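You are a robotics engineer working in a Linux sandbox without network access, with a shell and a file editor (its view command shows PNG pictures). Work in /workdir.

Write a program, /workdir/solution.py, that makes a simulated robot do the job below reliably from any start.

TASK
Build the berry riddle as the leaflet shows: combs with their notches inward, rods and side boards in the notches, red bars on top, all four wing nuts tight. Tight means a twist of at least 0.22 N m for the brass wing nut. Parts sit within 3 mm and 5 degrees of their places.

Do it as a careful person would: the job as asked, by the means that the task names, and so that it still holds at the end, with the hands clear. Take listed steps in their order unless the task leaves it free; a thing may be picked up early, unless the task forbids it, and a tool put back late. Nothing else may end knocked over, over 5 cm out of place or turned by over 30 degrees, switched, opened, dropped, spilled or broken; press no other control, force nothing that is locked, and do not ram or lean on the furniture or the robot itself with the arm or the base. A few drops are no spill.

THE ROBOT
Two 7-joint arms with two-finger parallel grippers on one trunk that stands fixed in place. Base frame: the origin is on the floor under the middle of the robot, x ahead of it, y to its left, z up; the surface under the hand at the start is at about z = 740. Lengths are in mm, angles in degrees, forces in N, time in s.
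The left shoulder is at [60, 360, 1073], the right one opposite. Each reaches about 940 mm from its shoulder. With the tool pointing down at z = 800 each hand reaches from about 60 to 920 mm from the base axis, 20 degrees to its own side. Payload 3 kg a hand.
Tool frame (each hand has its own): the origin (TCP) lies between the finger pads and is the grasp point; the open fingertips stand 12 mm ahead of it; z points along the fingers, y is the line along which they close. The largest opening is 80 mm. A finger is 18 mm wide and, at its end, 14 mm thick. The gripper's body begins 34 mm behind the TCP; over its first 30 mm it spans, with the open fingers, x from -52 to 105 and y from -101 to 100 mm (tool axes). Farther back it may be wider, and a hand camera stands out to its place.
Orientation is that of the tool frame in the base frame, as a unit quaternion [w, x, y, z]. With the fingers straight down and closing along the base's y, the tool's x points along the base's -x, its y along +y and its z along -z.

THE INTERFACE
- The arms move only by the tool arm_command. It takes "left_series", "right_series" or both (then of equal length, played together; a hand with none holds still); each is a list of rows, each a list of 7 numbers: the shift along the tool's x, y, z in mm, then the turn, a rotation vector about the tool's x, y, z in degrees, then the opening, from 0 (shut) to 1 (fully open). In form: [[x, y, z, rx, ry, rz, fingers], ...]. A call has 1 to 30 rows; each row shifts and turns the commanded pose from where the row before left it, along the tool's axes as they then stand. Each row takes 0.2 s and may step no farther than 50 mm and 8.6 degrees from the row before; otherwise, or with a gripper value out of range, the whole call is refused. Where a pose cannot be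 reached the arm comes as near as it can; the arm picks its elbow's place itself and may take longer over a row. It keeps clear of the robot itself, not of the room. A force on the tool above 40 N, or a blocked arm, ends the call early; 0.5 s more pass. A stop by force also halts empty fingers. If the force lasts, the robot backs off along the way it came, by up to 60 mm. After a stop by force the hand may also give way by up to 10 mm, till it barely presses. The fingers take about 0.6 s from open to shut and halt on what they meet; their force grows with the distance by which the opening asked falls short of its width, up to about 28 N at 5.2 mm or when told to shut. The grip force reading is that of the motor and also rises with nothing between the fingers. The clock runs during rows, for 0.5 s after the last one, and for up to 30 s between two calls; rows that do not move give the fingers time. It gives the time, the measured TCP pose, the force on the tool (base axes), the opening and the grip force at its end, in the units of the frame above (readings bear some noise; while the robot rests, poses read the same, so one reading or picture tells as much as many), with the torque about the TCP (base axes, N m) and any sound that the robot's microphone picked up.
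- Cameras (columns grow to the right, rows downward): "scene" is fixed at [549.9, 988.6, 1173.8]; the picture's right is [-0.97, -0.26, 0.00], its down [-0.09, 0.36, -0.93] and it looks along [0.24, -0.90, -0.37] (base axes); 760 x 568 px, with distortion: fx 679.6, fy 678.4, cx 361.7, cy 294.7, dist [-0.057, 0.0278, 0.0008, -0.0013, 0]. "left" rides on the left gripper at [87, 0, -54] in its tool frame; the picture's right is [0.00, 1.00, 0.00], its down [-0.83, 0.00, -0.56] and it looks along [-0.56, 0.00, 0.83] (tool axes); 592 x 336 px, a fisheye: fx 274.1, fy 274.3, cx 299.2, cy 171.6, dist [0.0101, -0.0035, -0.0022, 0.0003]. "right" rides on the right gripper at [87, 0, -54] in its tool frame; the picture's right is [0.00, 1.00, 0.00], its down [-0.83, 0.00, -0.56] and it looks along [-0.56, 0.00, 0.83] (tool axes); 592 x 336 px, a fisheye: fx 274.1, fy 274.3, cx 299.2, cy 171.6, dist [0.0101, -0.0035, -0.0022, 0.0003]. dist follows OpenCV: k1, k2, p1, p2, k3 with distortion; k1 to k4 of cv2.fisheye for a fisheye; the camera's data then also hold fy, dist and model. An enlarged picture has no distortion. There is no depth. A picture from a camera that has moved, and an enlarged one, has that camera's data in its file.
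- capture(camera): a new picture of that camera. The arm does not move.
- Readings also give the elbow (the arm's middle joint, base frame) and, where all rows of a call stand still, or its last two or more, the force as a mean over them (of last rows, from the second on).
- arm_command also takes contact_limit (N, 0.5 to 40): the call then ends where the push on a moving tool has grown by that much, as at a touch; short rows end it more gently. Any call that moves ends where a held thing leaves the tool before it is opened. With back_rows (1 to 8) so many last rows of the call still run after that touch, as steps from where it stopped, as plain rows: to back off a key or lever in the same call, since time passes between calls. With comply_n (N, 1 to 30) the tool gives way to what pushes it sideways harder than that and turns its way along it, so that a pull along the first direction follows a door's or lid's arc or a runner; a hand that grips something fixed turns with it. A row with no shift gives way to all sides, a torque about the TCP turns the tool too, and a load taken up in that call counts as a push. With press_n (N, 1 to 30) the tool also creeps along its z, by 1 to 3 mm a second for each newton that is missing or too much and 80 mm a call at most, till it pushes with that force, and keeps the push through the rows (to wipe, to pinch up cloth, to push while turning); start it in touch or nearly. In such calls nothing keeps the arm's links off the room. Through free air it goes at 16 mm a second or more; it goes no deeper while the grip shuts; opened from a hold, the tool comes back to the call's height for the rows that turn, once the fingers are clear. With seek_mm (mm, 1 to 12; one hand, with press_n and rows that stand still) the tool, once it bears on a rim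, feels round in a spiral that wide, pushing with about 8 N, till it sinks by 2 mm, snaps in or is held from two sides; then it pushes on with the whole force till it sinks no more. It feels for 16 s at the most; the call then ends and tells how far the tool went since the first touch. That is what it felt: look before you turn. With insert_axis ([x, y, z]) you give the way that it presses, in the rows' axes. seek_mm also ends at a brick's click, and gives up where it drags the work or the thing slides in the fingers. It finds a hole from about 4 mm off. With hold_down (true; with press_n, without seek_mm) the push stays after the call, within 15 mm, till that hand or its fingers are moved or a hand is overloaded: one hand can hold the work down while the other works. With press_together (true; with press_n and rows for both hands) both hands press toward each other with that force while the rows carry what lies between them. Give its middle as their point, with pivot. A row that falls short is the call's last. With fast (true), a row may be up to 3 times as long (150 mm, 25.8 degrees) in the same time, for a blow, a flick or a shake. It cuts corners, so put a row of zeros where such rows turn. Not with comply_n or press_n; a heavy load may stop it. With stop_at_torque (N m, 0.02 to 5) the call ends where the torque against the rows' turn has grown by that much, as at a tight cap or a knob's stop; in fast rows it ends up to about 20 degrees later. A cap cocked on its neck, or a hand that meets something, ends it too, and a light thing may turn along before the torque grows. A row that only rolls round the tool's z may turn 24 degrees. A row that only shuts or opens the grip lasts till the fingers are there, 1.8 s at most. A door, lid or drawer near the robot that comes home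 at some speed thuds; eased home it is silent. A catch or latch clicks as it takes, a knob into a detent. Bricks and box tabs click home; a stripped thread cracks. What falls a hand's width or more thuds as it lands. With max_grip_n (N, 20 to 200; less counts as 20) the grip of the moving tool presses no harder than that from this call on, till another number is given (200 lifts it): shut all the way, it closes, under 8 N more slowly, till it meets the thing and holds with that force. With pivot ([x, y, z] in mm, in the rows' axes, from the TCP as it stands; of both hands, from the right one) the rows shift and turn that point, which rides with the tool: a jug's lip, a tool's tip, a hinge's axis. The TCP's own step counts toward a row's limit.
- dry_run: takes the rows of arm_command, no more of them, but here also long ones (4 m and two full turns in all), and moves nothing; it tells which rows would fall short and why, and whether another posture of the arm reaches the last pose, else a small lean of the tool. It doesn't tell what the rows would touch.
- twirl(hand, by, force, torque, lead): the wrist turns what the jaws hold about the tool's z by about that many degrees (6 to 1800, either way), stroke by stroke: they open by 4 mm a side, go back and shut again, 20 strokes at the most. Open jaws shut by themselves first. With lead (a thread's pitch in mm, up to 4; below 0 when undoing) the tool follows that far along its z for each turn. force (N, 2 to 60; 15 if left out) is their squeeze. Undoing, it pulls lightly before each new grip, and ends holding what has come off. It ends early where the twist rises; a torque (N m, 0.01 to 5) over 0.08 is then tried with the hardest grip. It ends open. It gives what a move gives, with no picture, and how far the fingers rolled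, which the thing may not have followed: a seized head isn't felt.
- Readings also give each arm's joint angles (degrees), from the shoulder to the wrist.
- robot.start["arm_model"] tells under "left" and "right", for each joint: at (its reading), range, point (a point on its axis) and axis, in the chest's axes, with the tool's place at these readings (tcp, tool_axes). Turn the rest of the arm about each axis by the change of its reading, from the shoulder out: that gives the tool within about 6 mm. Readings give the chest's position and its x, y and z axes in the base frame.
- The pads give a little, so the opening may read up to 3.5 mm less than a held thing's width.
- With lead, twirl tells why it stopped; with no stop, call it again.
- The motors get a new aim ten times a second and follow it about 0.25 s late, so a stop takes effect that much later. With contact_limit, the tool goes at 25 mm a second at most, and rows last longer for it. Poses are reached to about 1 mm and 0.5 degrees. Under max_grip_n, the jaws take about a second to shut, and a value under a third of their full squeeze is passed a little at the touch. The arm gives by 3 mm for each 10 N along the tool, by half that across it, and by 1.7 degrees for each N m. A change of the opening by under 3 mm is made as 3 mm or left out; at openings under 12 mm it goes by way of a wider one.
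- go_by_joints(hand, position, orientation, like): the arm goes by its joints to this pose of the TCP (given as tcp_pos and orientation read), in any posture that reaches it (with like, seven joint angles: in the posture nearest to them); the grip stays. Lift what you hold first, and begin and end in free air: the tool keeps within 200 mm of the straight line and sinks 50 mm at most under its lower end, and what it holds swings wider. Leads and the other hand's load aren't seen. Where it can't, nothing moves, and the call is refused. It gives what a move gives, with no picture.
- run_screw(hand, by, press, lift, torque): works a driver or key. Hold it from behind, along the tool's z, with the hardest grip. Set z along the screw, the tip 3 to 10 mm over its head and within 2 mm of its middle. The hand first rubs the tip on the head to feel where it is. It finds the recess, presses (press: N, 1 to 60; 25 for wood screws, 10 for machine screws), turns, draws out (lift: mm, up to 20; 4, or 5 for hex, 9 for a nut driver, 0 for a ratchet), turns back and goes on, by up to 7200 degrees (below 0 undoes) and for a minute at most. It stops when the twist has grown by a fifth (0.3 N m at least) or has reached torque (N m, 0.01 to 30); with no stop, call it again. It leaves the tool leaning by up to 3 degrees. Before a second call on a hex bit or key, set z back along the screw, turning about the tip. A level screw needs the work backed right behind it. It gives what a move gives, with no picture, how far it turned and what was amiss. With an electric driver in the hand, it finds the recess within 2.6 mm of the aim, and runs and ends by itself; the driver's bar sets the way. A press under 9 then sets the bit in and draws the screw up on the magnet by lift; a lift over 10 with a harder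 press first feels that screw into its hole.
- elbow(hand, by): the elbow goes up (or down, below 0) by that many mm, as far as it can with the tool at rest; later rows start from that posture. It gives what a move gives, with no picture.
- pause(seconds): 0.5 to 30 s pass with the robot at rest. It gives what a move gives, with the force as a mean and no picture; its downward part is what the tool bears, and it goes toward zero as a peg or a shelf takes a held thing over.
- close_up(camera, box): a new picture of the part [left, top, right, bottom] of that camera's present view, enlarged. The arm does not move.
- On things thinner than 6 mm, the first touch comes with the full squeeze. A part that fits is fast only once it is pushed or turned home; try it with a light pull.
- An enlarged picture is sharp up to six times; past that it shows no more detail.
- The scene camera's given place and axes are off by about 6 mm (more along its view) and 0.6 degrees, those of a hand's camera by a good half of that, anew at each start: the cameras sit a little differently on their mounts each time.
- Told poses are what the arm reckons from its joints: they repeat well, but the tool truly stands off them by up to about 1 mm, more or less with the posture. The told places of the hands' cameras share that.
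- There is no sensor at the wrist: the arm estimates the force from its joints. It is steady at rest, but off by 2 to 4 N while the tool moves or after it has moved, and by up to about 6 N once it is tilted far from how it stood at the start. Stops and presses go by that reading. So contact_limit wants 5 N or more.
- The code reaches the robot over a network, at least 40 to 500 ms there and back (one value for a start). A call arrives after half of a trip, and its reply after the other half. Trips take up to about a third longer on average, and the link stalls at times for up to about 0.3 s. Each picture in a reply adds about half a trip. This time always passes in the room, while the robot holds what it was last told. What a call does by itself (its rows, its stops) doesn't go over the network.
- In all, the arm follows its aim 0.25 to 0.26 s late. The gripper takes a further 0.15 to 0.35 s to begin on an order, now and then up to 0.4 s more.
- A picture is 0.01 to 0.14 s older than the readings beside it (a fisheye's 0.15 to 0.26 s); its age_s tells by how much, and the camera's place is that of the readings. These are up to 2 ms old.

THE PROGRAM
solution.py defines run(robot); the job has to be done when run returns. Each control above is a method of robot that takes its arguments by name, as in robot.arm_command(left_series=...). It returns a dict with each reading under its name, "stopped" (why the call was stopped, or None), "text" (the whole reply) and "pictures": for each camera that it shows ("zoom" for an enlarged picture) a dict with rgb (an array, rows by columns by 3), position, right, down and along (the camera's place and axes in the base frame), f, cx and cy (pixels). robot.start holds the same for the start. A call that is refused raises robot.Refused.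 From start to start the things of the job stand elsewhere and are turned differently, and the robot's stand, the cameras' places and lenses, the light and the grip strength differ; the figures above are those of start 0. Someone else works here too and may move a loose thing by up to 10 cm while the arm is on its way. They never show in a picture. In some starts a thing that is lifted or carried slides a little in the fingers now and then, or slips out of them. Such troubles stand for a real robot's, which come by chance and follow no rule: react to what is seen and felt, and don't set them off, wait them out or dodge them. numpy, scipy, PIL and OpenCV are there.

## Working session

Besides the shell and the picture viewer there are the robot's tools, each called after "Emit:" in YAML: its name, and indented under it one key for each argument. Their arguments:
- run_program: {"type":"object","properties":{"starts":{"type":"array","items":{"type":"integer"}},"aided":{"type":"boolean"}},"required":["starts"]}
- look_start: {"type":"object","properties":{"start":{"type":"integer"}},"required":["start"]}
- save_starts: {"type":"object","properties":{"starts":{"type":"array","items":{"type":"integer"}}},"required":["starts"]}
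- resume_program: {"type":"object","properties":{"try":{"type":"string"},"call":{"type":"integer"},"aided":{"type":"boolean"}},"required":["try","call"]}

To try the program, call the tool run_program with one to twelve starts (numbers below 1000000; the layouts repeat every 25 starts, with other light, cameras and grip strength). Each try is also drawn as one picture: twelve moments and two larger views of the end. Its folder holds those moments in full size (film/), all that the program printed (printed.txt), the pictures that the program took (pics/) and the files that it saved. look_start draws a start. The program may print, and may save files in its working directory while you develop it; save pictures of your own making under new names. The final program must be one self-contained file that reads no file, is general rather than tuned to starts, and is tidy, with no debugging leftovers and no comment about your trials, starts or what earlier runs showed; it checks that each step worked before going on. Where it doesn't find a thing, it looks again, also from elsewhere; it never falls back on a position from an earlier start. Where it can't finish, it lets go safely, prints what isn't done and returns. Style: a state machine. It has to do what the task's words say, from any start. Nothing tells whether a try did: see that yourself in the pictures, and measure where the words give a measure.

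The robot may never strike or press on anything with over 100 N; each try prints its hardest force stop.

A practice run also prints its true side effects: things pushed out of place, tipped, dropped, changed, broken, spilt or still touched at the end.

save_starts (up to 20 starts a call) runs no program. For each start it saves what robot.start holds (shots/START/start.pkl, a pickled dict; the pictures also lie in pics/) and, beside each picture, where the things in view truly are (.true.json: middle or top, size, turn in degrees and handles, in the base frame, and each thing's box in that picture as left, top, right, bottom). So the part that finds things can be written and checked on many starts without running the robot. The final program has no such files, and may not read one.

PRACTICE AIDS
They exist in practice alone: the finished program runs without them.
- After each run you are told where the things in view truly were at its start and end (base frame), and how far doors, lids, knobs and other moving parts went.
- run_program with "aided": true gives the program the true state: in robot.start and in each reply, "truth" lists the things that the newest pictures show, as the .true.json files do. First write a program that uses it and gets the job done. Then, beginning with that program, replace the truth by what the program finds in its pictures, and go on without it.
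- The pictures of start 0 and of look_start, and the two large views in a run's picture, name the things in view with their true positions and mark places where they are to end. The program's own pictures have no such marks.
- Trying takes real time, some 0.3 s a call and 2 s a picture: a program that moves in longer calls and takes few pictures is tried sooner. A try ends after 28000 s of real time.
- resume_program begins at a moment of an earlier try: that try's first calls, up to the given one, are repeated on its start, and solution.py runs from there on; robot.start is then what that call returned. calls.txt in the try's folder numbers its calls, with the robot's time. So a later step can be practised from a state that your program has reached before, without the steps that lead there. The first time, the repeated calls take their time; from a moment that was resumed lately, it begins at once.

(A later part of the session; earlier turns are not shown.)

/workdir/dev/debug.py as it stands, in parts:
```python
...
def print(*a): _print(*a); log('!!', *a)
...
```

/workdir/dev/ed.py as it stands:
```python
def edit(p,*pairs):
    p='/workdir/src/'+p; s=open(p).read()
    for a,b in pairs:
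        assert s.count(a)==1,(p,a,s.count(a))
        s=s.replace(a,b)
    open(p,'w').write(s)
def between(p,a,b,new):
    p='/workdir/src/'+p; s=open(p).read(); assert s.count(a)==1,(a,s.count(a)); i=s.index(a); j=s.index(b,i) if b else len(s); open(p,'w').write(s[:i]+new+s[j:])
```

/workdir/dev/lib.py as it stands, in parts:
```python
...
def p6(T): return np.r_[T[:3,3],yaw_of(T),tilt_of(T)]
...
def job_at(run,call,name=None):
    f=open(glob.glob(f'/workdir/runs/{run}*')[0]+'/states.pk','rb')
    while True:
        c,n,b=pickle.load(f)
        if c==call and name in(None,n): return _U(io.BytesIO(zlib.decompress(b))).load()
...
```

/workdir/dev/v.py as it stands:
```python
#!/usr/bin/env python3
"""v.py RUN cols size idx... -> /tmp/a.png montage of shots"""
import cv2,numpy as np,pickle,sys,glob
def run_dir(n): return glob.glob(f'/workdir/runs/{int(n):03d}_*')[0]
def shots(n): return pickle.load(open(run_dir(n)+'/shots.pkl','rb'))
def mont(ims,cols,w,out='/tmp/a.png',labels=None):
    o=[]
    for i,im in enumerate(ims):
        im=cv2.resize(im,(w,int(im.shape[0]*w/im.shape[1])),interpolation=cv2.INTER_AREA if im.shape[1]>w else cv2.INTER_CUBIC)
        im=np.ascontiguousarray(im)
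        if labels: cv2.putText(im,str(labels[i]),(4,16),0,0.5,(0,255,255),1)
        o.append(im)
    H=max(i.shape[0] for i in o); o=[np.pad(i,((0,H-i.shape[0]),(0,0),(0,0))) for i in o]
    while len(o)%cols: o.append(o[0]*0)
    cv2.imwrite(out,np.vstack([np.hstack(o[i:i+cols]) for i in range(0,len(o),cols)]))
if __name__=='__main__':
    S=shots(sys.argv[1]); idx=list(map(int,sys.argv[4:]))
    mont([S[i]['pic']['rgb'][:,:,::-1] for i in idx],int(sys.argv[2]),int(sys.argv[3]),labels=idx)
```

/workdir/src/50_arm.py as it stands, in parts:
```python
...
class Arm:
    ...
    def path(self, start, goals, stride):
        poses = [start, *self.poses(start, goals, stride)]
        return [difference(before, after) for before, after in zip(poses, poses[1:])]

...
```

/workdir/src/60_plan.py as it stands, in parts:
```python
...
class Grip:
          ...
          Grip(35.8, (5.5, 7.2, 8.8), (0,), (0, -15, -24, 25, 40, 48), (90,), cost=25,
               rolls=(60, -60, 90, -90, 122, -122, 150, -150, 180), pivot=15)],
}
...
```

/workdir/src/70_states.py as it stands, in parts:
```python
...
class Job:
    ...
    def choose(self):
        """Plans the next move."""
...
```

View /tmp/a.png

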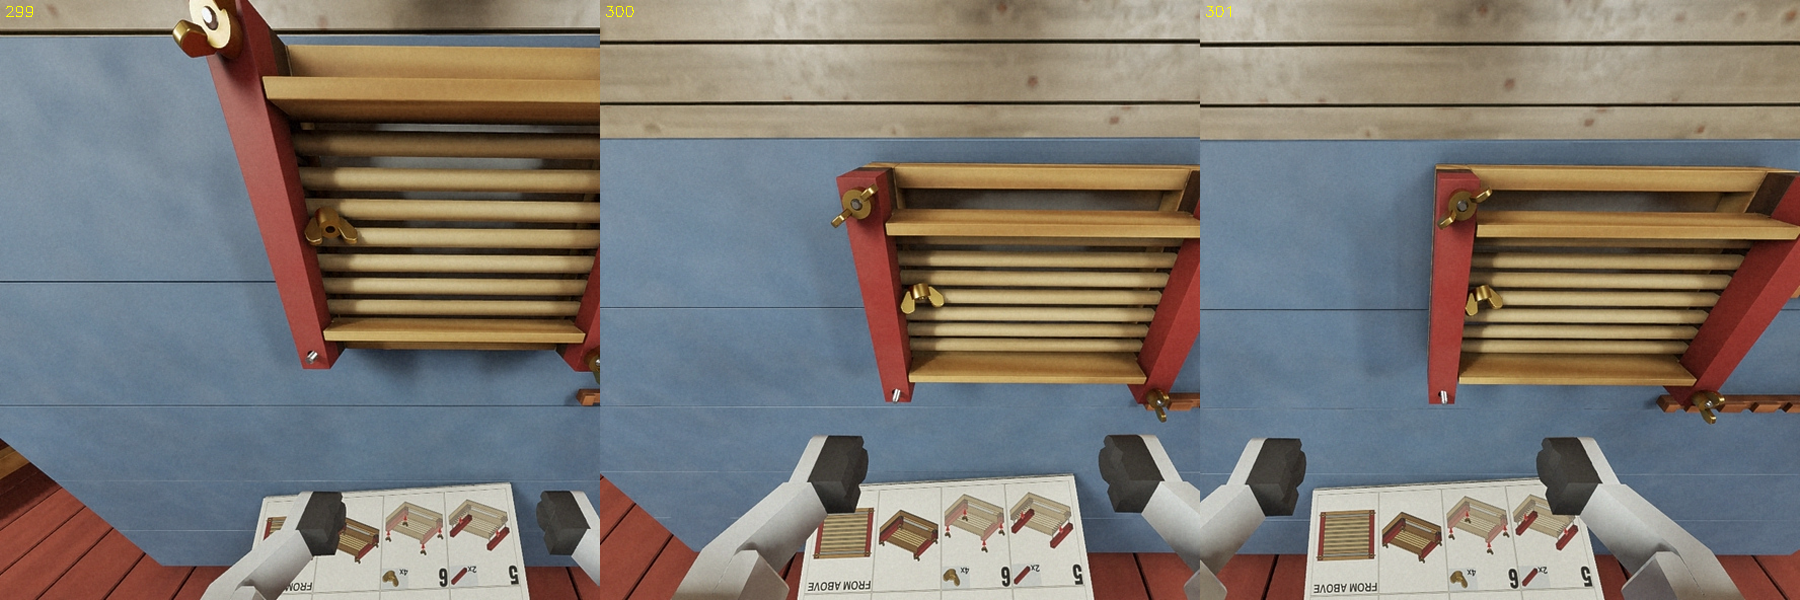

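```bash
cd /workdir && python3 - <<'E'
import sys; sys.path.insert(0,'dev')
from ed import *
edit('60_plan.py',
('''               rolls=(60, -60, 90, -90, 122, -122, 150, -150, 180), pivot=15)],''','''               rolls=(60, -60, 90, -90, 122, -122, 150, -150, 180), pivot=15),
          Grip(19.5, (6, 8, 10, 12), (0,), (0, -10, 12), cost=60, rolls=(60, -60, 90, -90, 122, -122), pivot=8)],'''))
E
cat > /tmp/t7.py <<'E'
from lib import *
j=job_at('033_start77',993,'CHOOSE'); s=j.choose(); m=j.move; print(s,m and (m.arm.name,m.part.shape.name,p6(m.part.pose),p6(m.goal),m.cost,p6(m.tool),m.gap,m.roll))
E
./py /tmp/t7.py; grep -B24 "rod is not seen in the fingers" runs/033_start77/log.txt | cut -c1-150 | grep -v riddle
```

```text
State.PICK ('right', 'nut', array([668.95, -96.17, 794.03, -79.85,  57.68]), array([ 661.34, -184.  ,  747.1 ,  -90.  ,   60.  ]), np.float64(95.16226499323953), array([674.66, -93.37, 809.21, -79.31, 178.2 ]), np.float64(25.405743871770998), -60)
    align [ 0.47  0.43 -0.7   0.12  0.23 -0.34] -> [ 0.47  0.43 -0.7   0.12  0.23 -0.34] 0
    sink 32.7 [ 0.38 -0.26 -0.8   0.15  0.22  0.11] F [-0.6  0.1 -0.1]
    shut 12.0 -> 10.9
    fit v58 rod s1.00 n127 [ 0.48 -0.16  0.9  -0.   -0.08 -0.17]
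APPROACH c183 t423 r346
    refine v59 comb s0.92 n112 [ 0.17 -0.45 -0.   -0.    0.   -0.02]
    refine v59 comb s0.95 n412 [ 0.   -0.02 -0.   -0.   -0.    0.03]
AIM c185 t428 r349
    fit v60 rod s0.66 n93 [-0.04  0.06 -0.78  0.    0.16 -0.03]
    fit v60 rod s0.68 n94 [ 0.06  0.15  5.12  0.    0.57 -0.01]
    fit v60 rod s0.51 n80 [ 0.86  0.    2.07  0.    1.01 -0.03]
    fit v60 rod s0.48 n80 [ 1.13  0.04  4.28  0.    2.14 -0.  ]
    fit v60 rod s0.66 n93 [-0.03  0.07 -0.86  0.    0.18 -0.03]
    refine v60 comb s0.77 n167 [-0.1  -0.42 -0.3  -0.    0.   -0.  ]
    align [-0.   -0.71 -0.98  0.03  0.18  0.29] -> [ 0.39 -0.2   0.12  0.28 -0.23  0.29] 3
ENTER c191 t440 r356
    sink 10.0 [ 0.11 -0.07 -0.74  0.26 -0.22  0.23] F [-0.9  0.5 -0.6]
    fit v61 rod s0.43 n54 [ 0.45  0.04 -1.06  0.    0.7  -0.02]
    fit v61 rod s0.37 n48 [ 1.08  0.15  4.69 -0.    1.29  0.02]
    fit v61 rod s0.36 n53 [ 2.27  0.04  1.96 -0.   -0.04  0.05]
    fit v61 rod s0.36 n58 [ 3.16 -0.03  1.27 -0.   -0.99  0.07]
    fit v61 rod s0.42 n53 [ 0.46  0.06 -1.36  0.    0.86 -0.01]
!! ENTER: the rod is not seen in the fingers
--
    align [-0.23  0.2  -0.13  0.23  0.11 -0.22] -> [-0.23  0.2  -0.13  0.23  0.11 -0.22] 0
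    sink 32.1 [ 0.17 -0.5  -0.72  0.11  0.12 -0.19] F [ 0.3 -0.3 -0.7]
    shut 12.0 -> 10.7
    fit v71 rod s1.00 n130 [-0.18 -0.27  0.26 -0.    0.08 -0.38]
APPROACH c224 t519 r413
    refine v72 comb s0.90 n103 [ 0.1  -0.81 -0.   -0.   -0.   -0.16]
    refine v72 comb s0.93 n406 [-0.01  0.   -0.   -0.   -0.    0.14]
AIM c226 t524 r417
    fit v73 rod s0.60 n82 [-0.05  0.11 -0.63  0.    0.05  0.05]
    fit v73 rod s0.61 n84 [ 0.    0.22  5.2  -0.    0.57  0.09]
    fit v73 rod s0.49 n77 [0.65 0.09 1.49 0.   1.76 0.07]
    fit v73 rod s0.47 n78 [ 0.89  0.12  3.81 -0.    2.52  0.09]
    fit v73 rod s0.60 n82 [-0.04  0.12 -0.75  0.    0.1   0.05]
    refine v73 comb s0.77 n151 [-0.09 -0.36 -0.21 -0.    0.   -0.  ]
    align [ 0.04 -0.45 -0.61 -0.03  0.17 -0.25] -> [ 0.44  0.26 -0.12 -0.11  0.09  0.24] 3
ENTER c232 t536 r423
    sink 10.0 [-0.05  0.06 -0.71 -0.15  0.09  0.26] F [ 0.6 -0.6 -0.7]
    fit v74 rod s0.43 n55 [ 0.36  0.06 -1.2  -0.    0.82  0.05]
    fit v74 rod s0.42 n54 [ 0.38  0.18  4.5  -0.    1.46  0.08]
    fit v74 rod s0.42 n63 [ 1.36  0.04  1.84  0.   -0.65  0.1 ]
    fit v74 rod s0.30 n48 [ 2.44 -0.    1.9  -0.    1.49  0.08]
    fit v74 rod s0.43 n55 [ 0.37  0.08 -1.57 -0.    1.02  0.06]
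!! ENTER: the rod is not seen in the fingers
```

```bash
cd /workdir && wc -l src/*.py && ls runs | tail -30
```

```text
    16 src/00_head.py
   131 src/10_geometry.py
   215 src/20_shapes.py
   247 src/30_vision.py
   273 src/40_survey.py
   113 src/45_search.py
   217 src/50_arm.py
   460 src/60_plan.py
   661 src/70_states.py
  2333 total
029_start51
029_start52
029_start53
029_start54
029_start55
030_start15
031_start56
031_start57
031_start58
031_start59
031_start60
031_start61
032_start57
032_start59
032_start62
032_start63
032_start64
032_start65
032_start66
032_start67
032_start68
032_start70
033_start71
033_start72
033_start73
033_start74
033_start75
033_start76
033_start77
033_start78
```

```bash
cd /workdir && cat src/70_states.py
```

```text
# ---------------------------------------------------------------- the job

class State(enum.Enum):
    CALIBRATE = enum.auto()
    SURVEY = enum.auto()
    SEARCH = enum.auto()
    CHOOSE = enum.auto()
    DRAW_BASE = enum.auto()
    PICK = enum.auto()
    HAND_OVER = enum.auto()
    PARK = enum.auto()
    APPROACH = enum.auto()
    AIM = enum.auto()
    ENTER = enum.auto()
    SEAT = enum.auto()
    CHECK = enum.auto()
    TIGHTEN = enum.auto()
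    RECOVER = enum.auto()
    FINISH = enum.auto()


LOOK_Z, SEARCH_Z = TABLE_Z + 175, TABLE_Z + 230
MEETING = (680, 0, TRAVEL_Z + 20)   # where the hands pass a part over
MOST_SETBACKS, MOST_PARKINGS = 30, 30
GOOD_FIT = 0.5

# How far a part may lie from where it is thought to be: along its x, y, z and about them.
ON_TABLE = {BASE: [8, 8, 1, 0.2, 0.2, 2], COMB: [8, 5, 1, 0.3, 0.3, 2], BAR: [8, 5, 1, 0.3, 0.3, 2],
            BOARD: [14, 5, 1, 0.5, 0.3, 2], ROD: [16, 5, 5, 0, 2, 2], NUT: [5, 5, 1, 1, 1, 20]}
# The same for a carried part, in the tool's axes.
IN_HAND = {COMB: [8, 1, 5, 1, 5, 0.5], BAR: [8, 1, 5, 1, 5, 0.5], BOARD: [8, 0.6, 5, 1, 5, 0.4],
           ROD: [8, 0.6, 5, 0, 5, 0.4], NUT: [2.5, 0.6, 3, 2, 10, 25]}
# Where the aim goes at each further attempt at a seat, along the tool's x and y.
FEELERS = [(0, 0), (0, 0), (1, 0), (-1, 0), (0, 0.7), (0, -0.7), (0, 0)]
NUT_FEELERS = [(0.4, 0), (1.1, 0), (-0.4, 0), (-1.2, 0), (0.4, 0.8), (0.4, -0.8), (1.9, 0)]

PLAIN_TIP, PITCH = 5.5, 1.0   # a nut slides so far on to its stud before the thread takes it
TURNING_Z = TABLE_Z + 95.2    # the fingers hold the hub all the way down, and stay clear of the bar
WING_GAP = 47.0               # the open fingers pass round the wings
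TIGHT = 0.33                  # N m: the 0.22 that is asked, and half as much again


class Job:
    def __init__(self, robot):
        readings, corrections = dict(robot.start), {"left": np.eye(4), "right": np.eye(4)}
        self.refused = robot.Refused
        self.arms = [Arm(robot, name, readings, corrections) for name in corrections]
        self.arm = self.arms[0]   # the one over the table
        self.bench = Bench(self.arms)
        self.uncalibrated = list(self.arms)
        self.move = None          # the move under way
        self.held = None          # the carried part in the tool's frame
        self.origin = None        # where it was taken from
        self.attempts = 0         # at the present seat
        self.setbacks = 0
        self.surveys = 0          # since the last part was built in
        self.parkings = 0
        self.unsure = False       # of where the loose parts lie
        self.riddle_seen = True   # at the last look for it
        self.mishap = None        # where the hand was at the last setback
        self.unseen = []          # the parts that the last survey did not find again
        self.overview = None      # the survey, while parts are being searched for
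        self.places = []          # where to search, along the table

    def step(self, state):
        try:
            return getattr(self, state.name.lower())()
        except (Setback, self.refused, ValueError, cv2.error) as setback:
            print(f"{state.name}: {setback}")
            self.setbacks += 1
            if state is State.FINISH:
                return None
            if self.setbacks > MOST_SETBACKS:
                return State.FINISH
            return State.CHOOSE if isinstance(setback, Misjudged) else State.RECOVER

    # ------------------------------------------------------------ helpers

    def use(self, arm):
        """Only one hand is over the table at a time."""
        for other in self.arms:
            if other is not arm and distance(other.aim, other.home) > 20:
                other.travel(other.home, rest=0, tolerance=150)
        if arm and self.held is None and arm.wound_up():
            arm.unwind()
        self.arm = arm
        return arm

    def refit(self, part, views, reach):
        if part is self.bench.base:
            self.refit_riddle(views)
            return
        others, before = self.bench.solids(part), part.pose
        near = locate(views, part.shape, before, reach, others)
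        far = locate(views, part.shape, before, np.multiply(reach, 3), others) if near.support < 0.7 else near
        strayed = far.support > near.support + 0.25
        found = reconsider(views, part.shape, far if strayed else near, others)
        if found.support < GOOD_FIT or found.points < 20:
            raise Setback(f"the {part.shape.name} is not where it was")
        part.pose = found.pose
        if strayed or np.linalg.norm(difference(before, found.pose)[3:]) > 40:
            raise Misjudged(f"the {part.shape.name} lies otherwise than it seemed to")

    def riddle_points(self):
        return apply(self.bench.base.pose, corners(box(-130, 130, -96, 96, BASE_TOP, STUD_TOP)))

    def hover(self, place, z, yaw, back, aside):
        """Takes the camera over a place, or so far off, as nearly as the arm reaches."""
        arm, pose = self.arm, tool_pose(*place[:2, 3], z, yaw) @ shift(28 + back, aside)
        poses = [arm.nearer(pose, by) for by in range(0, 300, 10)]
        arm.travel(next((pose for pose in poses if arm.slack(pose) > 5), pose), tolerance=60)

    def overlook(self, yaw, back=0.0, aside=0.0):
        """A picture of the whole riddle."""
        self.hover(self.bench.base.pose, LOOK_Z, yaw, back, aside)
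        return self.arm.look(self.riddle_points())

    def refit_riddle(self, views):
        """All that is built as one piece, then the combs, which have some play on their studs."""
        bench = self.bench
        others = [part.solid for part in bench.parts if part not in bench.riddle]
        found = locate(views, joined(bench.riddle), bench.base.pose, ON_TABLE[BASE], others)
        self.riddle_seen = found.support > GOOD_FIT and found.points > 60
        if not self.riddle_seen:
            raise Setback("the riddle is not where it was")
        bench.set_base(found.pose)
        for comb in bench.open_combs():
            found = refine(views, COMB, comb.pose, comb.pose, [0.7, 0.7, 0.02, 0, 0, 0.3], bench.solids(comb))
            if found.support > GOOD_FIT:
                comb.pose = within_play(bench.place_of(bench.seat_of(comb)), found.pose)

    def watch_neighbours(self, view, centre):
        """Someone may have moved one of the things that lie near."""
        for part in self.bench.loose:
            if part is not self.move.part and len(around(part.points, centre, 130)):
                share = colour_share([view], "table", (part.shape.cores, part.pose), self.bench.solids(part))
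                if share is not None and share > 0.6:
                    raise Setback(f"a {part.shape.name} has been moved")

    def measure_held(self, view):
        """Finds where the carried part is in the fingers, down which it may have slid; tells whether it is seen there."""
        part, found = self.move.part, Fit(None)
        for slide, widen in [(slide, 1) for slide in (0, 7, 14, 21)] + [(0, [3, 1, 3, 1, 3, 1])]:
            if found.support < 0.7:
                reach = reach_in(self.held, np.multiply(IN_HAND[part.shape], widen))
                other = fit([view], part.shape, view.tool @ shift(z=slide) @ self.held, reach)
                found = other if other.support > found.support + 0.05 and other.points > 20 else found
        if found.support < (0.3 if part.shape is NUT else 0.45):
            return False
        part.pose = unrolled(found.pose) if part.shape is ROD else found.pose
        self.held = inverse(view.tool) @ part.pose
        return True

    def demand_held(self, view):
        if not self.measure_held(view):
            raise Setback(f"the {self.move.part.shape.name} is not seen in the fingers")

    def held_points(self):
        """The stretch of the carried part that the hand's camera can see."""
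        points = apply(self.held, self.move.part.shape.skin)
        return apply(self.arm.pose, points[(points[:, 0] > -20) & (points[:, 0] < 115)])

    def seat_pose(self):
        """Where the carried part is to end, the way round that it is carried."""
        return self.bench.place_of(self.move.seat, self.move.goal)

    def tool_for(self, goal):
        """The tool's pose that brings the carried part to a goal."""
        return goal @ inverse(self.held)

    def setting_down(self, goal):
        """The same on the table, which the fingers have to clear; a slight tilt in them rights itself there."""
        tool, planned = self.tool_for(goal), goal @ self.move.grasp
        lean = math.radians(np.linalg.norm(difference(planned, tool)[3:]))
        if lean * self.move.part.shape.spine[-1, 0] < 4 or self.arm.slack(tool) < 2:
            tool = frame(tool[:3, 3], planned[:3, :3])
        return raised(tool, max(0.0, TABLE_Z - apply(tool, corners(finger_boxes(self.arm.gap)))[:, 2].min()))

    def let_go(self):
        arm = self.arm
        arm.open(arm.gap + RELEASE_GAP + 1)
        self.held = None
        arm.demand(arm.go(raised(arm.aim, 24), stride=8, rest=0))

    # ------------------------------------------------------------ looking round

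    def calibrate(self):
        """Finds how a hand's camera sits, by looking at the base from several sides."""
        arm, bench = self.use(self.uncalibrated[0]), self.bench
        for x, y in ((720, 60), (700, 250), (620, -60)):
            arm.travel(tool_pose(x, y * arm.side, TABLE_Z + 290), gap=FULL_GAP)
            views = [arm.look(corners(box(560, 1000, -230, 230, TABLE_Z, TABLE_Z)))]
            found = Survey(views).find({BASE: 1}, [])
            if found:
                break
        else:
            raise Setback("the base is not seen")
        bench.base = found[0]
        centre = shift(min(bench.base.pose[0, 3], 820), np.clip(bench.base.pose[1, 3], -30, 30), TABLE_Z)
        for x, y, z, yaw, pitch in ((-80, 80, 260, 75, 0), (-70, 60, 170, 0, 0), (-60, 110, 210, -90, 0), (-30, 110, 190, -170, 20)):
            arm.travel(centre @ tool_pose(x, y * arm.side, z, yaw * arm.side, pitch))
            views.append(arm.look(self.riddle_points()))
        fits = [fit([view], BASE, bench.base.pose, [14, 14, 7, 2, 2, 2]) for view in views]
        if min(found.support for found in fits) < GOOD_FIT:
            raise Setback("the base is not seen well from all sides")
        bench.base.pose, error = calibrate_camera(views, BASE, flat_pose(*bench.base.pose[:2, 3], TABLE_Z, yaw_of(bench.base.pose)), fits)
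        if error > 1.5:
            raise Setback("the views of the base do not agree")
        self.uncalibrated.pop(0)
        return State.CALIBRATE if self.uncalibrated else State.SURVEY

    def survey(self):
        """Looks over the whole table; each further survey in a row does so from other places."""
        bench, views = self.bench, []
        x, y, z = ((690, 0, 330), (650, 50, 290), (720, -40, 360))[self.surveys % 3]
        self.surveys, self.unsure = self.surveys + 1, False
        for arm in sorted(self.arms, key=lambda arm: arm is not self.arm):
            self.use(arm)
            for ahead, middle in ((45, 110), (-45, 380)):
                arm.travel(tool_pose(x + ahead * arm.side, (middle + y) * arm.side, TABLE_Z + z), gap=FULL_GAP)
                views.append(arm.look(corners(box(540, 1000, middle - 230, middle + 230, TABLE_Z, TABLE_Z)) * [1, arm.side, 1]))
        self.overview, earlier, bench.loose = Survey(views), bench.loose + self.unseen, []
        found = seek(views, joined(bench.riddle), bench.base.pose)
        if found.support > GOOD_FIT and (len(bench.built) == 1 or distance(found.pose, bench.base.pose) > 2):
            bench.set_base(found.pose)
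        bench.take_note(self.overview.find(bench.missing(), bench.built, earlier))
        self.unseen = [part for part in earlier if part.shape in bench.missing()
                       and not any(alike(part.pose, other.pose) for other in bench.loose)]
        self.places = [] if self.mishap is None else [np.clip(self.mishap[1, 3], -500, 500)]
        if self.surveys > 1:
            self.places += [0, 280, -280, 500, -500]
        return self.look_further()

    def search(self):
        """Looks closely at one stretch of the table, from four sides, for the parts that the survey has not found."""
        bench, y, views = self.bench, self.places.pop(0), []
        arm = self.use(self.arms[int(y < 0)])
        for back, aside in ((-40, 80), (80, 50), (80, -50), (-40, -80)):
            self.hover(shift(755, y), SEARCH_Z, 0, back, aside)
            views.append(arm.look(corners(box(580, 930, y - 190, y + 190, TABLE_Z, TABLE_Z + 30))))
        for shape in sorted(bench.missing().elements(), key=(BAR, COMB, BOARD, ROD, NUT).index):
            if self.lacks_parts():
                bench.take_note(Search(views, shape, bench.parts, self.overview.inner & ~self.overview.leaflet).find())
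        return self.look_further()

    def lacks_parts(self):
        """Whether a part is missing, unless a fallen one may be hiding it."""
        return self.bench.missing() and not (self.surveys < 3 and any(part.astray for part in self.bench.loose))

    def look_further(self):
        bench, lacking = self.bench, self.lacks_parts()
        if lacking and self.places:
            return State.SEARCH
        bench.take_in(self.overview)
        self.overview = None
        return State.SURVEY if lacking and self.surveys < 2 else State.CHOOSE

    def lies_home(self, part, seat, views):
        """Whether the views show a part at its seat rather than riding on something; its pose follows what they show."""
        place, others = self.bench.place_of(seat, part.pose), self.bench.solids(part)
        home = refine(views, part.shape, part.pose, place, [1, 0.7, 0.05, 0.2, 0.02, 0.3], others)
        if home.support < 0.75 and (seat.part or home.support > GOOD_FIT):
            free = fit(views, part.shape, raised(place, 7), [4, 2, 7, 2, 3, 1], others=others)
            ends = part.shape.boxes[:, 1, 0].max() * np.array([X, -X])
            if free.support > home.support + 0.08:
                if (np.abs(apply(inverse(place) @ free.pose, ends) - ends) > [3, 2.5, 4.5]).any():
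                    return False
                home.support = free.support
        part.pose = within_play(place, home.pose)
        return home.support > GOOD_FIT

    def check(self):
        """Looks the riddle over from two sides, and notes which seats are filled."""
        bench, yaw = self.bench, heading(self.use(self.arm).aim)
        yaw += 90 * self.surveys - wrap(yaw - yaw_of(bench.base.pose), 90)
        views = [self.overlook(yaw, 30 * side, 55 * side) for side in (-1, 1)]
        self.refit_riddle(views)
        for seat in bench.open_seats():
            if seat.part or self.unsure:
                part = seat.part or Part(seat.shape, bench.place_of(seat))
                home = self.lies_home(part, seat, views)
                if seat.part and not home:
                    print(f"CHECK: a {seat.shape.name} does not lie home")
< truncated lines 284-368 >
...---------------------------------- moving things on the table

    def take_hold(self):
        """Looks at the part from above and from close by, and shuts the fingers on it."""
        move, arm, part, width = self.move, self.use(self.move.arm), self.move.part, self.move.grip.width
        arm.travel(move.lifted, gap=move.gap)
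        view = arm.look(np.concatenate([part.points, apply(move.tool, corners(box(-90, 90, -90, 90, 0, 0)))]))
        self.refit(part, [view], ON_TABLE[part.shape])
        self.watch_neighbours(view, move.tool)
        arm.demand(arm.go(move.lifted, at_height(move.tool, max(move.tool[2, 3] + 32, TABLE_Z + 58)), stride=30))
        view = arm.look(around(part.points, move.tool @ shift(x=30), 110 if part.shape is BASE else 75), margin=25)
        self.refit(part, [view], np.array(ON_TABLE[part.shape]) / 2)
        over = at_height(move.tool, arm.aim[2, 3])
        arm.demand(arm.go(over))
        arm.align(over, max(0.5, (move.gap - width) / 6))
        stopped = arm.sink(arm.pose[2, 3] - move.tool[2, 3], 5, limit=7)
        if arm.pose[2, 3] > move.tool[2, 3] + 2:
            arm.demand(stopped)
        if not arm.shut(width):
            raise Setback(f"the fingers did not shut on the {part.shape.name}")
        return centred(inverse(arm.pose) @ part.pose, move.grasp)

    def draw_base(self):
        arm, bench = self.move.arm, self.bench
        in_hand = self.take_hold()
        way = [base.pose @ inverse(in_hand) for base in bench.base_sweep(bench.site)[1:]]
        arm.demand(arm.go(*way, stride=8, contact_limit=25))
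        bench.set_base(arm.pose @ in_hand)
        self.let_go()
        self.refit_riddle([self.overlook(heading(arm.aim))])
        return State.SURVEY

    def pick(self):
        move, arm = self.move, self.move.arm
        self.held = self.take_hold()
        self.origin, self.attempts = move.part.pose, 0
        arm.demand(arm.go(raised(arm.aim, 16), stride=4, rest=0))
        arm.travel(at_height(arm.aim, move.lifted[2, 3]))
        self.measure_held(arm.look(self.held_points()))
        return State.APPROACH if move.seat else State.HAND_OVER if move.onward else State.PARK

    def hand_over(self):
        """Both hands lean to their own sides, a quarter turn apart, and the other one takes the part by its far end."""
        giver, part, onward = self.arm, self.move.part, self.move.onward
        taker, lean = onward.arm, part.shape.rolled((self.move.roll + onward.roll) / 2)
        giver.travel(min((self.tool_for(flat_pose(*MEETING, yaw) @ lean) for yaw in (0, 180)), key=lambda tool: tool[1, 2] * giver.side))
        self.demand_held(giver.look(self.held_points()))
        tool, back = part.pose @ onward.grasp, shift(z=-50)
        taker.travel(shift(y=120 * taker.side) @ tool @ back, gap=onward.gap)
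        taken = not (taker.go(tool @ back, stride=25) or taker.go(tool, stride=5, contact_limit=8)) and taker.shut(onward.grip.width)
        leaver = giver if taken else taker
        if taken:
            self.arm, self.move, self.origin = taker, onward, onward.goal
            self.held = centred(inverse(taker.pose) @ part.pose, onward.grasp)
        leaver.open(min(leaver.gap + 16, FULL_GAP))
        leaver.demand(leaver.go(leaver.aim @ back, shift(y=120 * leaver.side) @ leaver.aim @ back, stride=20, rest=0))
        self.use(self.arm)
        if not taken:
            raise Setback(f"the {taker.name} hand did not get hold of the {part.shape.name}")
        return State.PARK

    def park(self):
        """Sets the carried part down on the table. If it touches too early, it has slid in the fingers or something is there."""
        move, arm, part = self.move, self.arm, self.move.part
        arm.travel(at_height(self.setting_down(move.goal), TRAVEL_Z))
        seen = self.measure_held(arm.look(self.held_points()))
        tool = self.setting_down(move.goal)
        arm.demand(arm.go(at_height(tool, TRAVEL_Z), raised(tool, 48), stride=30, rest=0))
        arm.sink(48.4, 5, limit=6)
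        part.pose = move.goal
        if seen and arm.pose[2, 3] > tool[2, 3] + 4:
            self.attempts += 1
            if self.attempts % 2:
                return State.PARK
            self.bench.free[cells(part.points)] = False
            raise Setback(f"the {part.shape.name} met something over the table")
        self.let_go()
        self.surveys = 0
        if self.unsure:
            return State.RECOVER
        arm.travel(at_height(arm.aim, TRAVEL_Z))
        self.refit(part, [arm.look(part.points)], ON_TABLE[part.shape])
        return State.CHOOSE

    # ------------------------------------------------------------ building in

    def approach(self):
        """Carries the part over the riddle, and measures that."""
        view = self.overlook(heading(self.tool_for(self.seat_pose())))
        self.move.part.pose = view.tool @ self.held
        self.refit_riddle([view])
        return State.AIM

    def aim(self):
        """Holds the part just over its seat and measures the two against each other."""
        arm, bench, shape = self.arm, self.bench, self.move.part.shape
        on_studs = shape not in (ROD, BOARD)
        hover = raised(self.tool_for(self.seat_pose()), ENTRY[shape] + (13 if on_studs else 6))
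        arm.demand(arm.go(at_height(hover, max(arm.aim[2, 3], hover[2, 3])), hover, stride=30))
        if on_studs:
            places = [bench.base.pose @ shift(x, y) for x, y in STUD_PLACES]
            mark = min(places, key=lambda place: distance(place, hover @ shift(x=40)))
            points = apply(mark, corners(box(-8, 8, -8, 8, STUD_TOP - 14, STUD_TOP)))
        else:
            comb = min(bench.open_combs(), key=lambda comb: distance(comb.pose, hover @ MOUNT))
            mark, points = comb.pose, around(comb.points, hover @ shift(x=85), 40)
        view = arm.look(np.concatenate([self.held_points(), points]))
        self.demand_held(view)
        if on_studs:
            play = np.array([1, shape is NUT, 0, 0, 0, 0])   # a comb or a bar hides the stud's top
            found = fit([view], STUD, mark, 3.5 * play, 1.5 * play, bench.solids(bench.base))
        else:
            found = refine([view], COMB, mark, mark, [0.5, 0.5, 0.2, 0, 0, 0], bench.solids(comb))
        if found.support > GOOD_FIT and found.points > 12 and distance(found.pose, mark) < (4 if found.support > 0.7 else 2.5):
            bench.set_base(shift(*(found.pose[:2, 3] - mark[:2, 3])) @ bench.base.pose)
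        feeler = (NUT_FEELERS if shape is NUT else FEELERS)[self.attempts]
        hover = raised(self.tool_for(self.seat_pose()), ENTRY[shape] + 3) @ shift(*feeler)
        arm.demand(arm.go(raised(hover, 3), hover, stride=8))
        arm.align(hover, *{BOARD: (0.35, 120), ROD: (0.6, 60)}.get(shape, (0.5, 0)))
        return State.ENTER

    def lower(self, depth):
        """Lowers the carried part, and tells whether it went freely or was pushed up in the fingers."""
        arm, shape, before = self.arm, self.move.part.shape, self.held
        bottom = arm.aim[2, 3] - depth
        stopped = arm.sink(depth, 2, limit=6)
        if shape is NUT:
            stopped = arm.pose[2, 3] > bottom + 2.5
        self.demand_held(arm.look(self.held_points()))
        near_end = np.sign(before[0, 0]) * shape.boxes[:, 1, 0].max() * X
        return not stopped and abs(apply(self.held, near_end) - apply(before, near_end))[2] < 2.2

    def set_outward(self, by):
        """Combs and bars are set outward within their play, which leaves room for the rods and boards."""
        outward = unit((self.seat_pose()[:3, 3] - self.bench.base.pose[:3, 3]) * (X + Y))
        self.arm.demand(self.arm.go(shift(*outward * by) @ self.arm.aim, stride=1))

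    def enter(self):
        """Lowers the part a little way into its seat; a bar has to pass the ends of the boards as well."""
        move, arm, shape = self.move, self.arm, self.move.part.shape
        top = arm.aim
        entered = self.lower(3 + min({COMB: 11, BAR: 10, NUT: PLAIN_TIP - 0.5}.get(shape, 7), ENTRY[shape] - move.short))
        if entered and shape is BAR:
            self.set_outward(1.3 + 0.3 * self.attempts)
            entered = self.lower(9)
        if entered:
            return State.SEAT
        self.attempts += 1
        arm.demand(arm.go(raised(top, 8), stride=5))
        if self.attempts == len(FEELERS):
            raise Setback(f"the {shape.name} does not go into its seat")
        return State.APPROACH if self.attempts % 3 == 1 else State.AIM

    def seat(self):
        """Lowers the part home and lets it go."""
        move, arm, shape = self.move, self.arm, self.move.part.shape
        goal = self.seat_pose()
        if shape is COMB:
            arm.demand(arm.sink(arm.aim[2, 3] - self.tool_for(goal)[2, 3] - 2, 5, limit=10))
            self.set_outward(1.6)
        if shape is NUT:
            arm.open(WING_GAP)
            self.held, move.part.pose = None, raised(goal, ENTRY[NUT] - PLAIN_TIP)
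        else:
            if not move.short:
                arm.sink(arm.aim[2, 3] - self.tool_for(goal)[2, 3] + 0.3, 4, limit=8)
            move.part.pose = goal
            self.let_go()
        self.bench.build_in(move.part, move.seat)
        self.surveys = 0
        return State.TIGHTEN if shape is NUT else State.CHECK

    # ------------------------------------------------------------ the nuts

    def measure_nut(self):
        """Fits the nut on its stud, and tells how high it stands over the bar."""
        nut, home = self.move.part, self.bench.place_of(self.move.seat)
        view = self.arm.look(apply(home, corners(box(-18, 18, -18, 18, 0, 26))), margin=45)
        nut.pose = fit_on_stud([view], flat_pose(*home[:2, 3], nut.pose[2, 3], yaw_of(nut.pose))).pose
        return nut.pose[2, 3] - home[2, 3]

    def grip_nut(self, start):
        """Goes round the wings with open fingers, and shuts them on the hub."""
        arm = self.arm
        arm.opening, arm.least_gap = WING_GAP / FULL_GAP, 0.0
        arm.demand(arm.play([STILL] + arm.path(arm.aim, [start], 9)))
        if not arm.shut(self.move.grip.width):
            if arm.gap < 2 * STUD_RADIUS + 1:
                self.move.seat.part = None
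            raise Setback("the fingers did not shut on the nut")

    def turn_nut(self, end, pace, press, enough):
        """Turns the gripped nut till the hand is at the end of its stroke; tells whether the twist became enough."""
        arm = self.arm
        while (way := (heading(arm.aim) - heading(end) + 90) % 360 - 90) > 2:
            count = math.ceil(way / pace)
            stopped = arm.play([np.array([0, 0, way / 360 * PITCH + press, 0, 0, way]) / count] * count, stop_at_torque=0.35)
            press = 0.0
            if stopped or arm.twist > enough / 2:
                for _ in range(6):
                    arm.play([np.array([0, 0, 0, 0, 0, 4]), STILL, STILL])
                    if not enough / 4 < arm.twist < enough:
                        break
                if arm.twist >= enough:
                    return True
        return False

    def tighten(self):
        """Runs the nut down in half turns, the last ones slowly.

        The twist that it bears is the reading with the fingers shut, less the reading when they have opened.
        """
        seat, nut, arm = self.move.seat, self.move.part, self.move.arm
        last = arm.azimuth(nut.pose) + arm.side * np.mean(arm.roll_range) - 90

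        def at(yaw):
            return tool_pose(*self.bench.place_of(seat)[:2, 3], TURNING_Z, yaw)

        def along_wings():
            return at(last + 15 + (yaw_of(nut.pose) - last - 15) % 180)

        if distance(arm.aim, at(0)) > 12:
            self.use(arm)
            self.refit_riddle([self.overlook(heading(along_wings()))])
            arm.travel(raised(along_wings(), 22), gap=WING_GAP)
            arm.demand(arm.sink(22, 5, limit=7))
        height, start, idle = self.measure_nut(), along_wings(), 0.0
        for _ in range(30):
            self.grip_nut(start)
            if self.turn_nut(at(last), 22.5 if height > 1.6 else 6, 1.2 * (height > 5), idle + TIGHT + 0.12):
                loaded = arm.twist
                arm.open(WING_GAP)
                idle, nut.pose = arm.twist, flat_pose(*nut.pose[:2, 3], self.bench.place_of(seat)[2, 3], heading(arm.aim) + 32)
                height, start = self.measure_nut(), along_wings()
                if loaded - idle >= TIGHT:
                    break
            else:
                start, height = at(last + 180), height - PITCH * ((heading(start) - last) % 360) / 360
        else:
            raise Setback("the nut does not become tight")
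        arm.demand(arm.go(raised(arm.aim, 24), stride=12, rest=0))
        if height > 2.5:
            raise Setback("the nut binds before it is down")
        seat.tight = True
        return State.CHOOSE

    # ------------------------------------------------------------ setbacks and the end

    def free_hand(self):
        """Lets go, and rises."""
        arm = self.arm
        self.held = None
        if arm.aim[2, 3] < TRAVEL_Z - 1:
            if arm.gap > 1 and not arm.opening:
                arm.open(arm.gap + RELEASE_GAP)
            arm.least_gap = 0.0
            arm.travel(at_height(arm.aim, TRAVEL_Z))

    def recover(self):
        """A part that the hand still holds goes back, or to another free place; then the robot looks at how things stand."""
        if self.uncalibrated:
            return State.CALIBRATE
        self.unsure, self.attempts = True, 0
        if self.held is not None and self.arm.least_gap:
            move = dataclasses.replace(self.move, goal=self.origin, seat=None, onward=None)
            if self.move.goal is self.origin or Part(move.part.shape, self.origin).astray:
                move = self.bench.plan_park(move.part, picks=[move]) or move
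            self.move = move
            return State.PARK
        if self.held is not None or self.arm.aim[2, 3] < TRAVEL_Z - 1:
            self.mishap = self.arm.pose
        self.free_hand()
        return State.CHECK if len(self.bench.built) > 1 and self.riddle_seen else State.SURVEY

    def finish(self):
        """Sets down what the hand may hold, clears the hands away and tells what is left to do."""
        for seat in self.bench.seats:
            if not seat.part:
                print(f"Not done: a {seat.shape.name} is not in its place.")
            elif seat.shape is NUT and not seat.tight:
                print("Not done: a nut is not tight.")
        if self.held is not None and self.arm.least_gap:
            tool = self.setting_down(self.origin)
            self.arm.travel(at_height(tool, TRAVEL_Z), tolerance=30)
            self.arm.sink(TRAVEL_Z - tool[2, 3], 5, limit=6)
        self.free_hand()
        self.use(None)
        return None


def run(robot):
    job, state = Job(robot), State.CALIBRATE
    while state:
        state = job.step(state)
```

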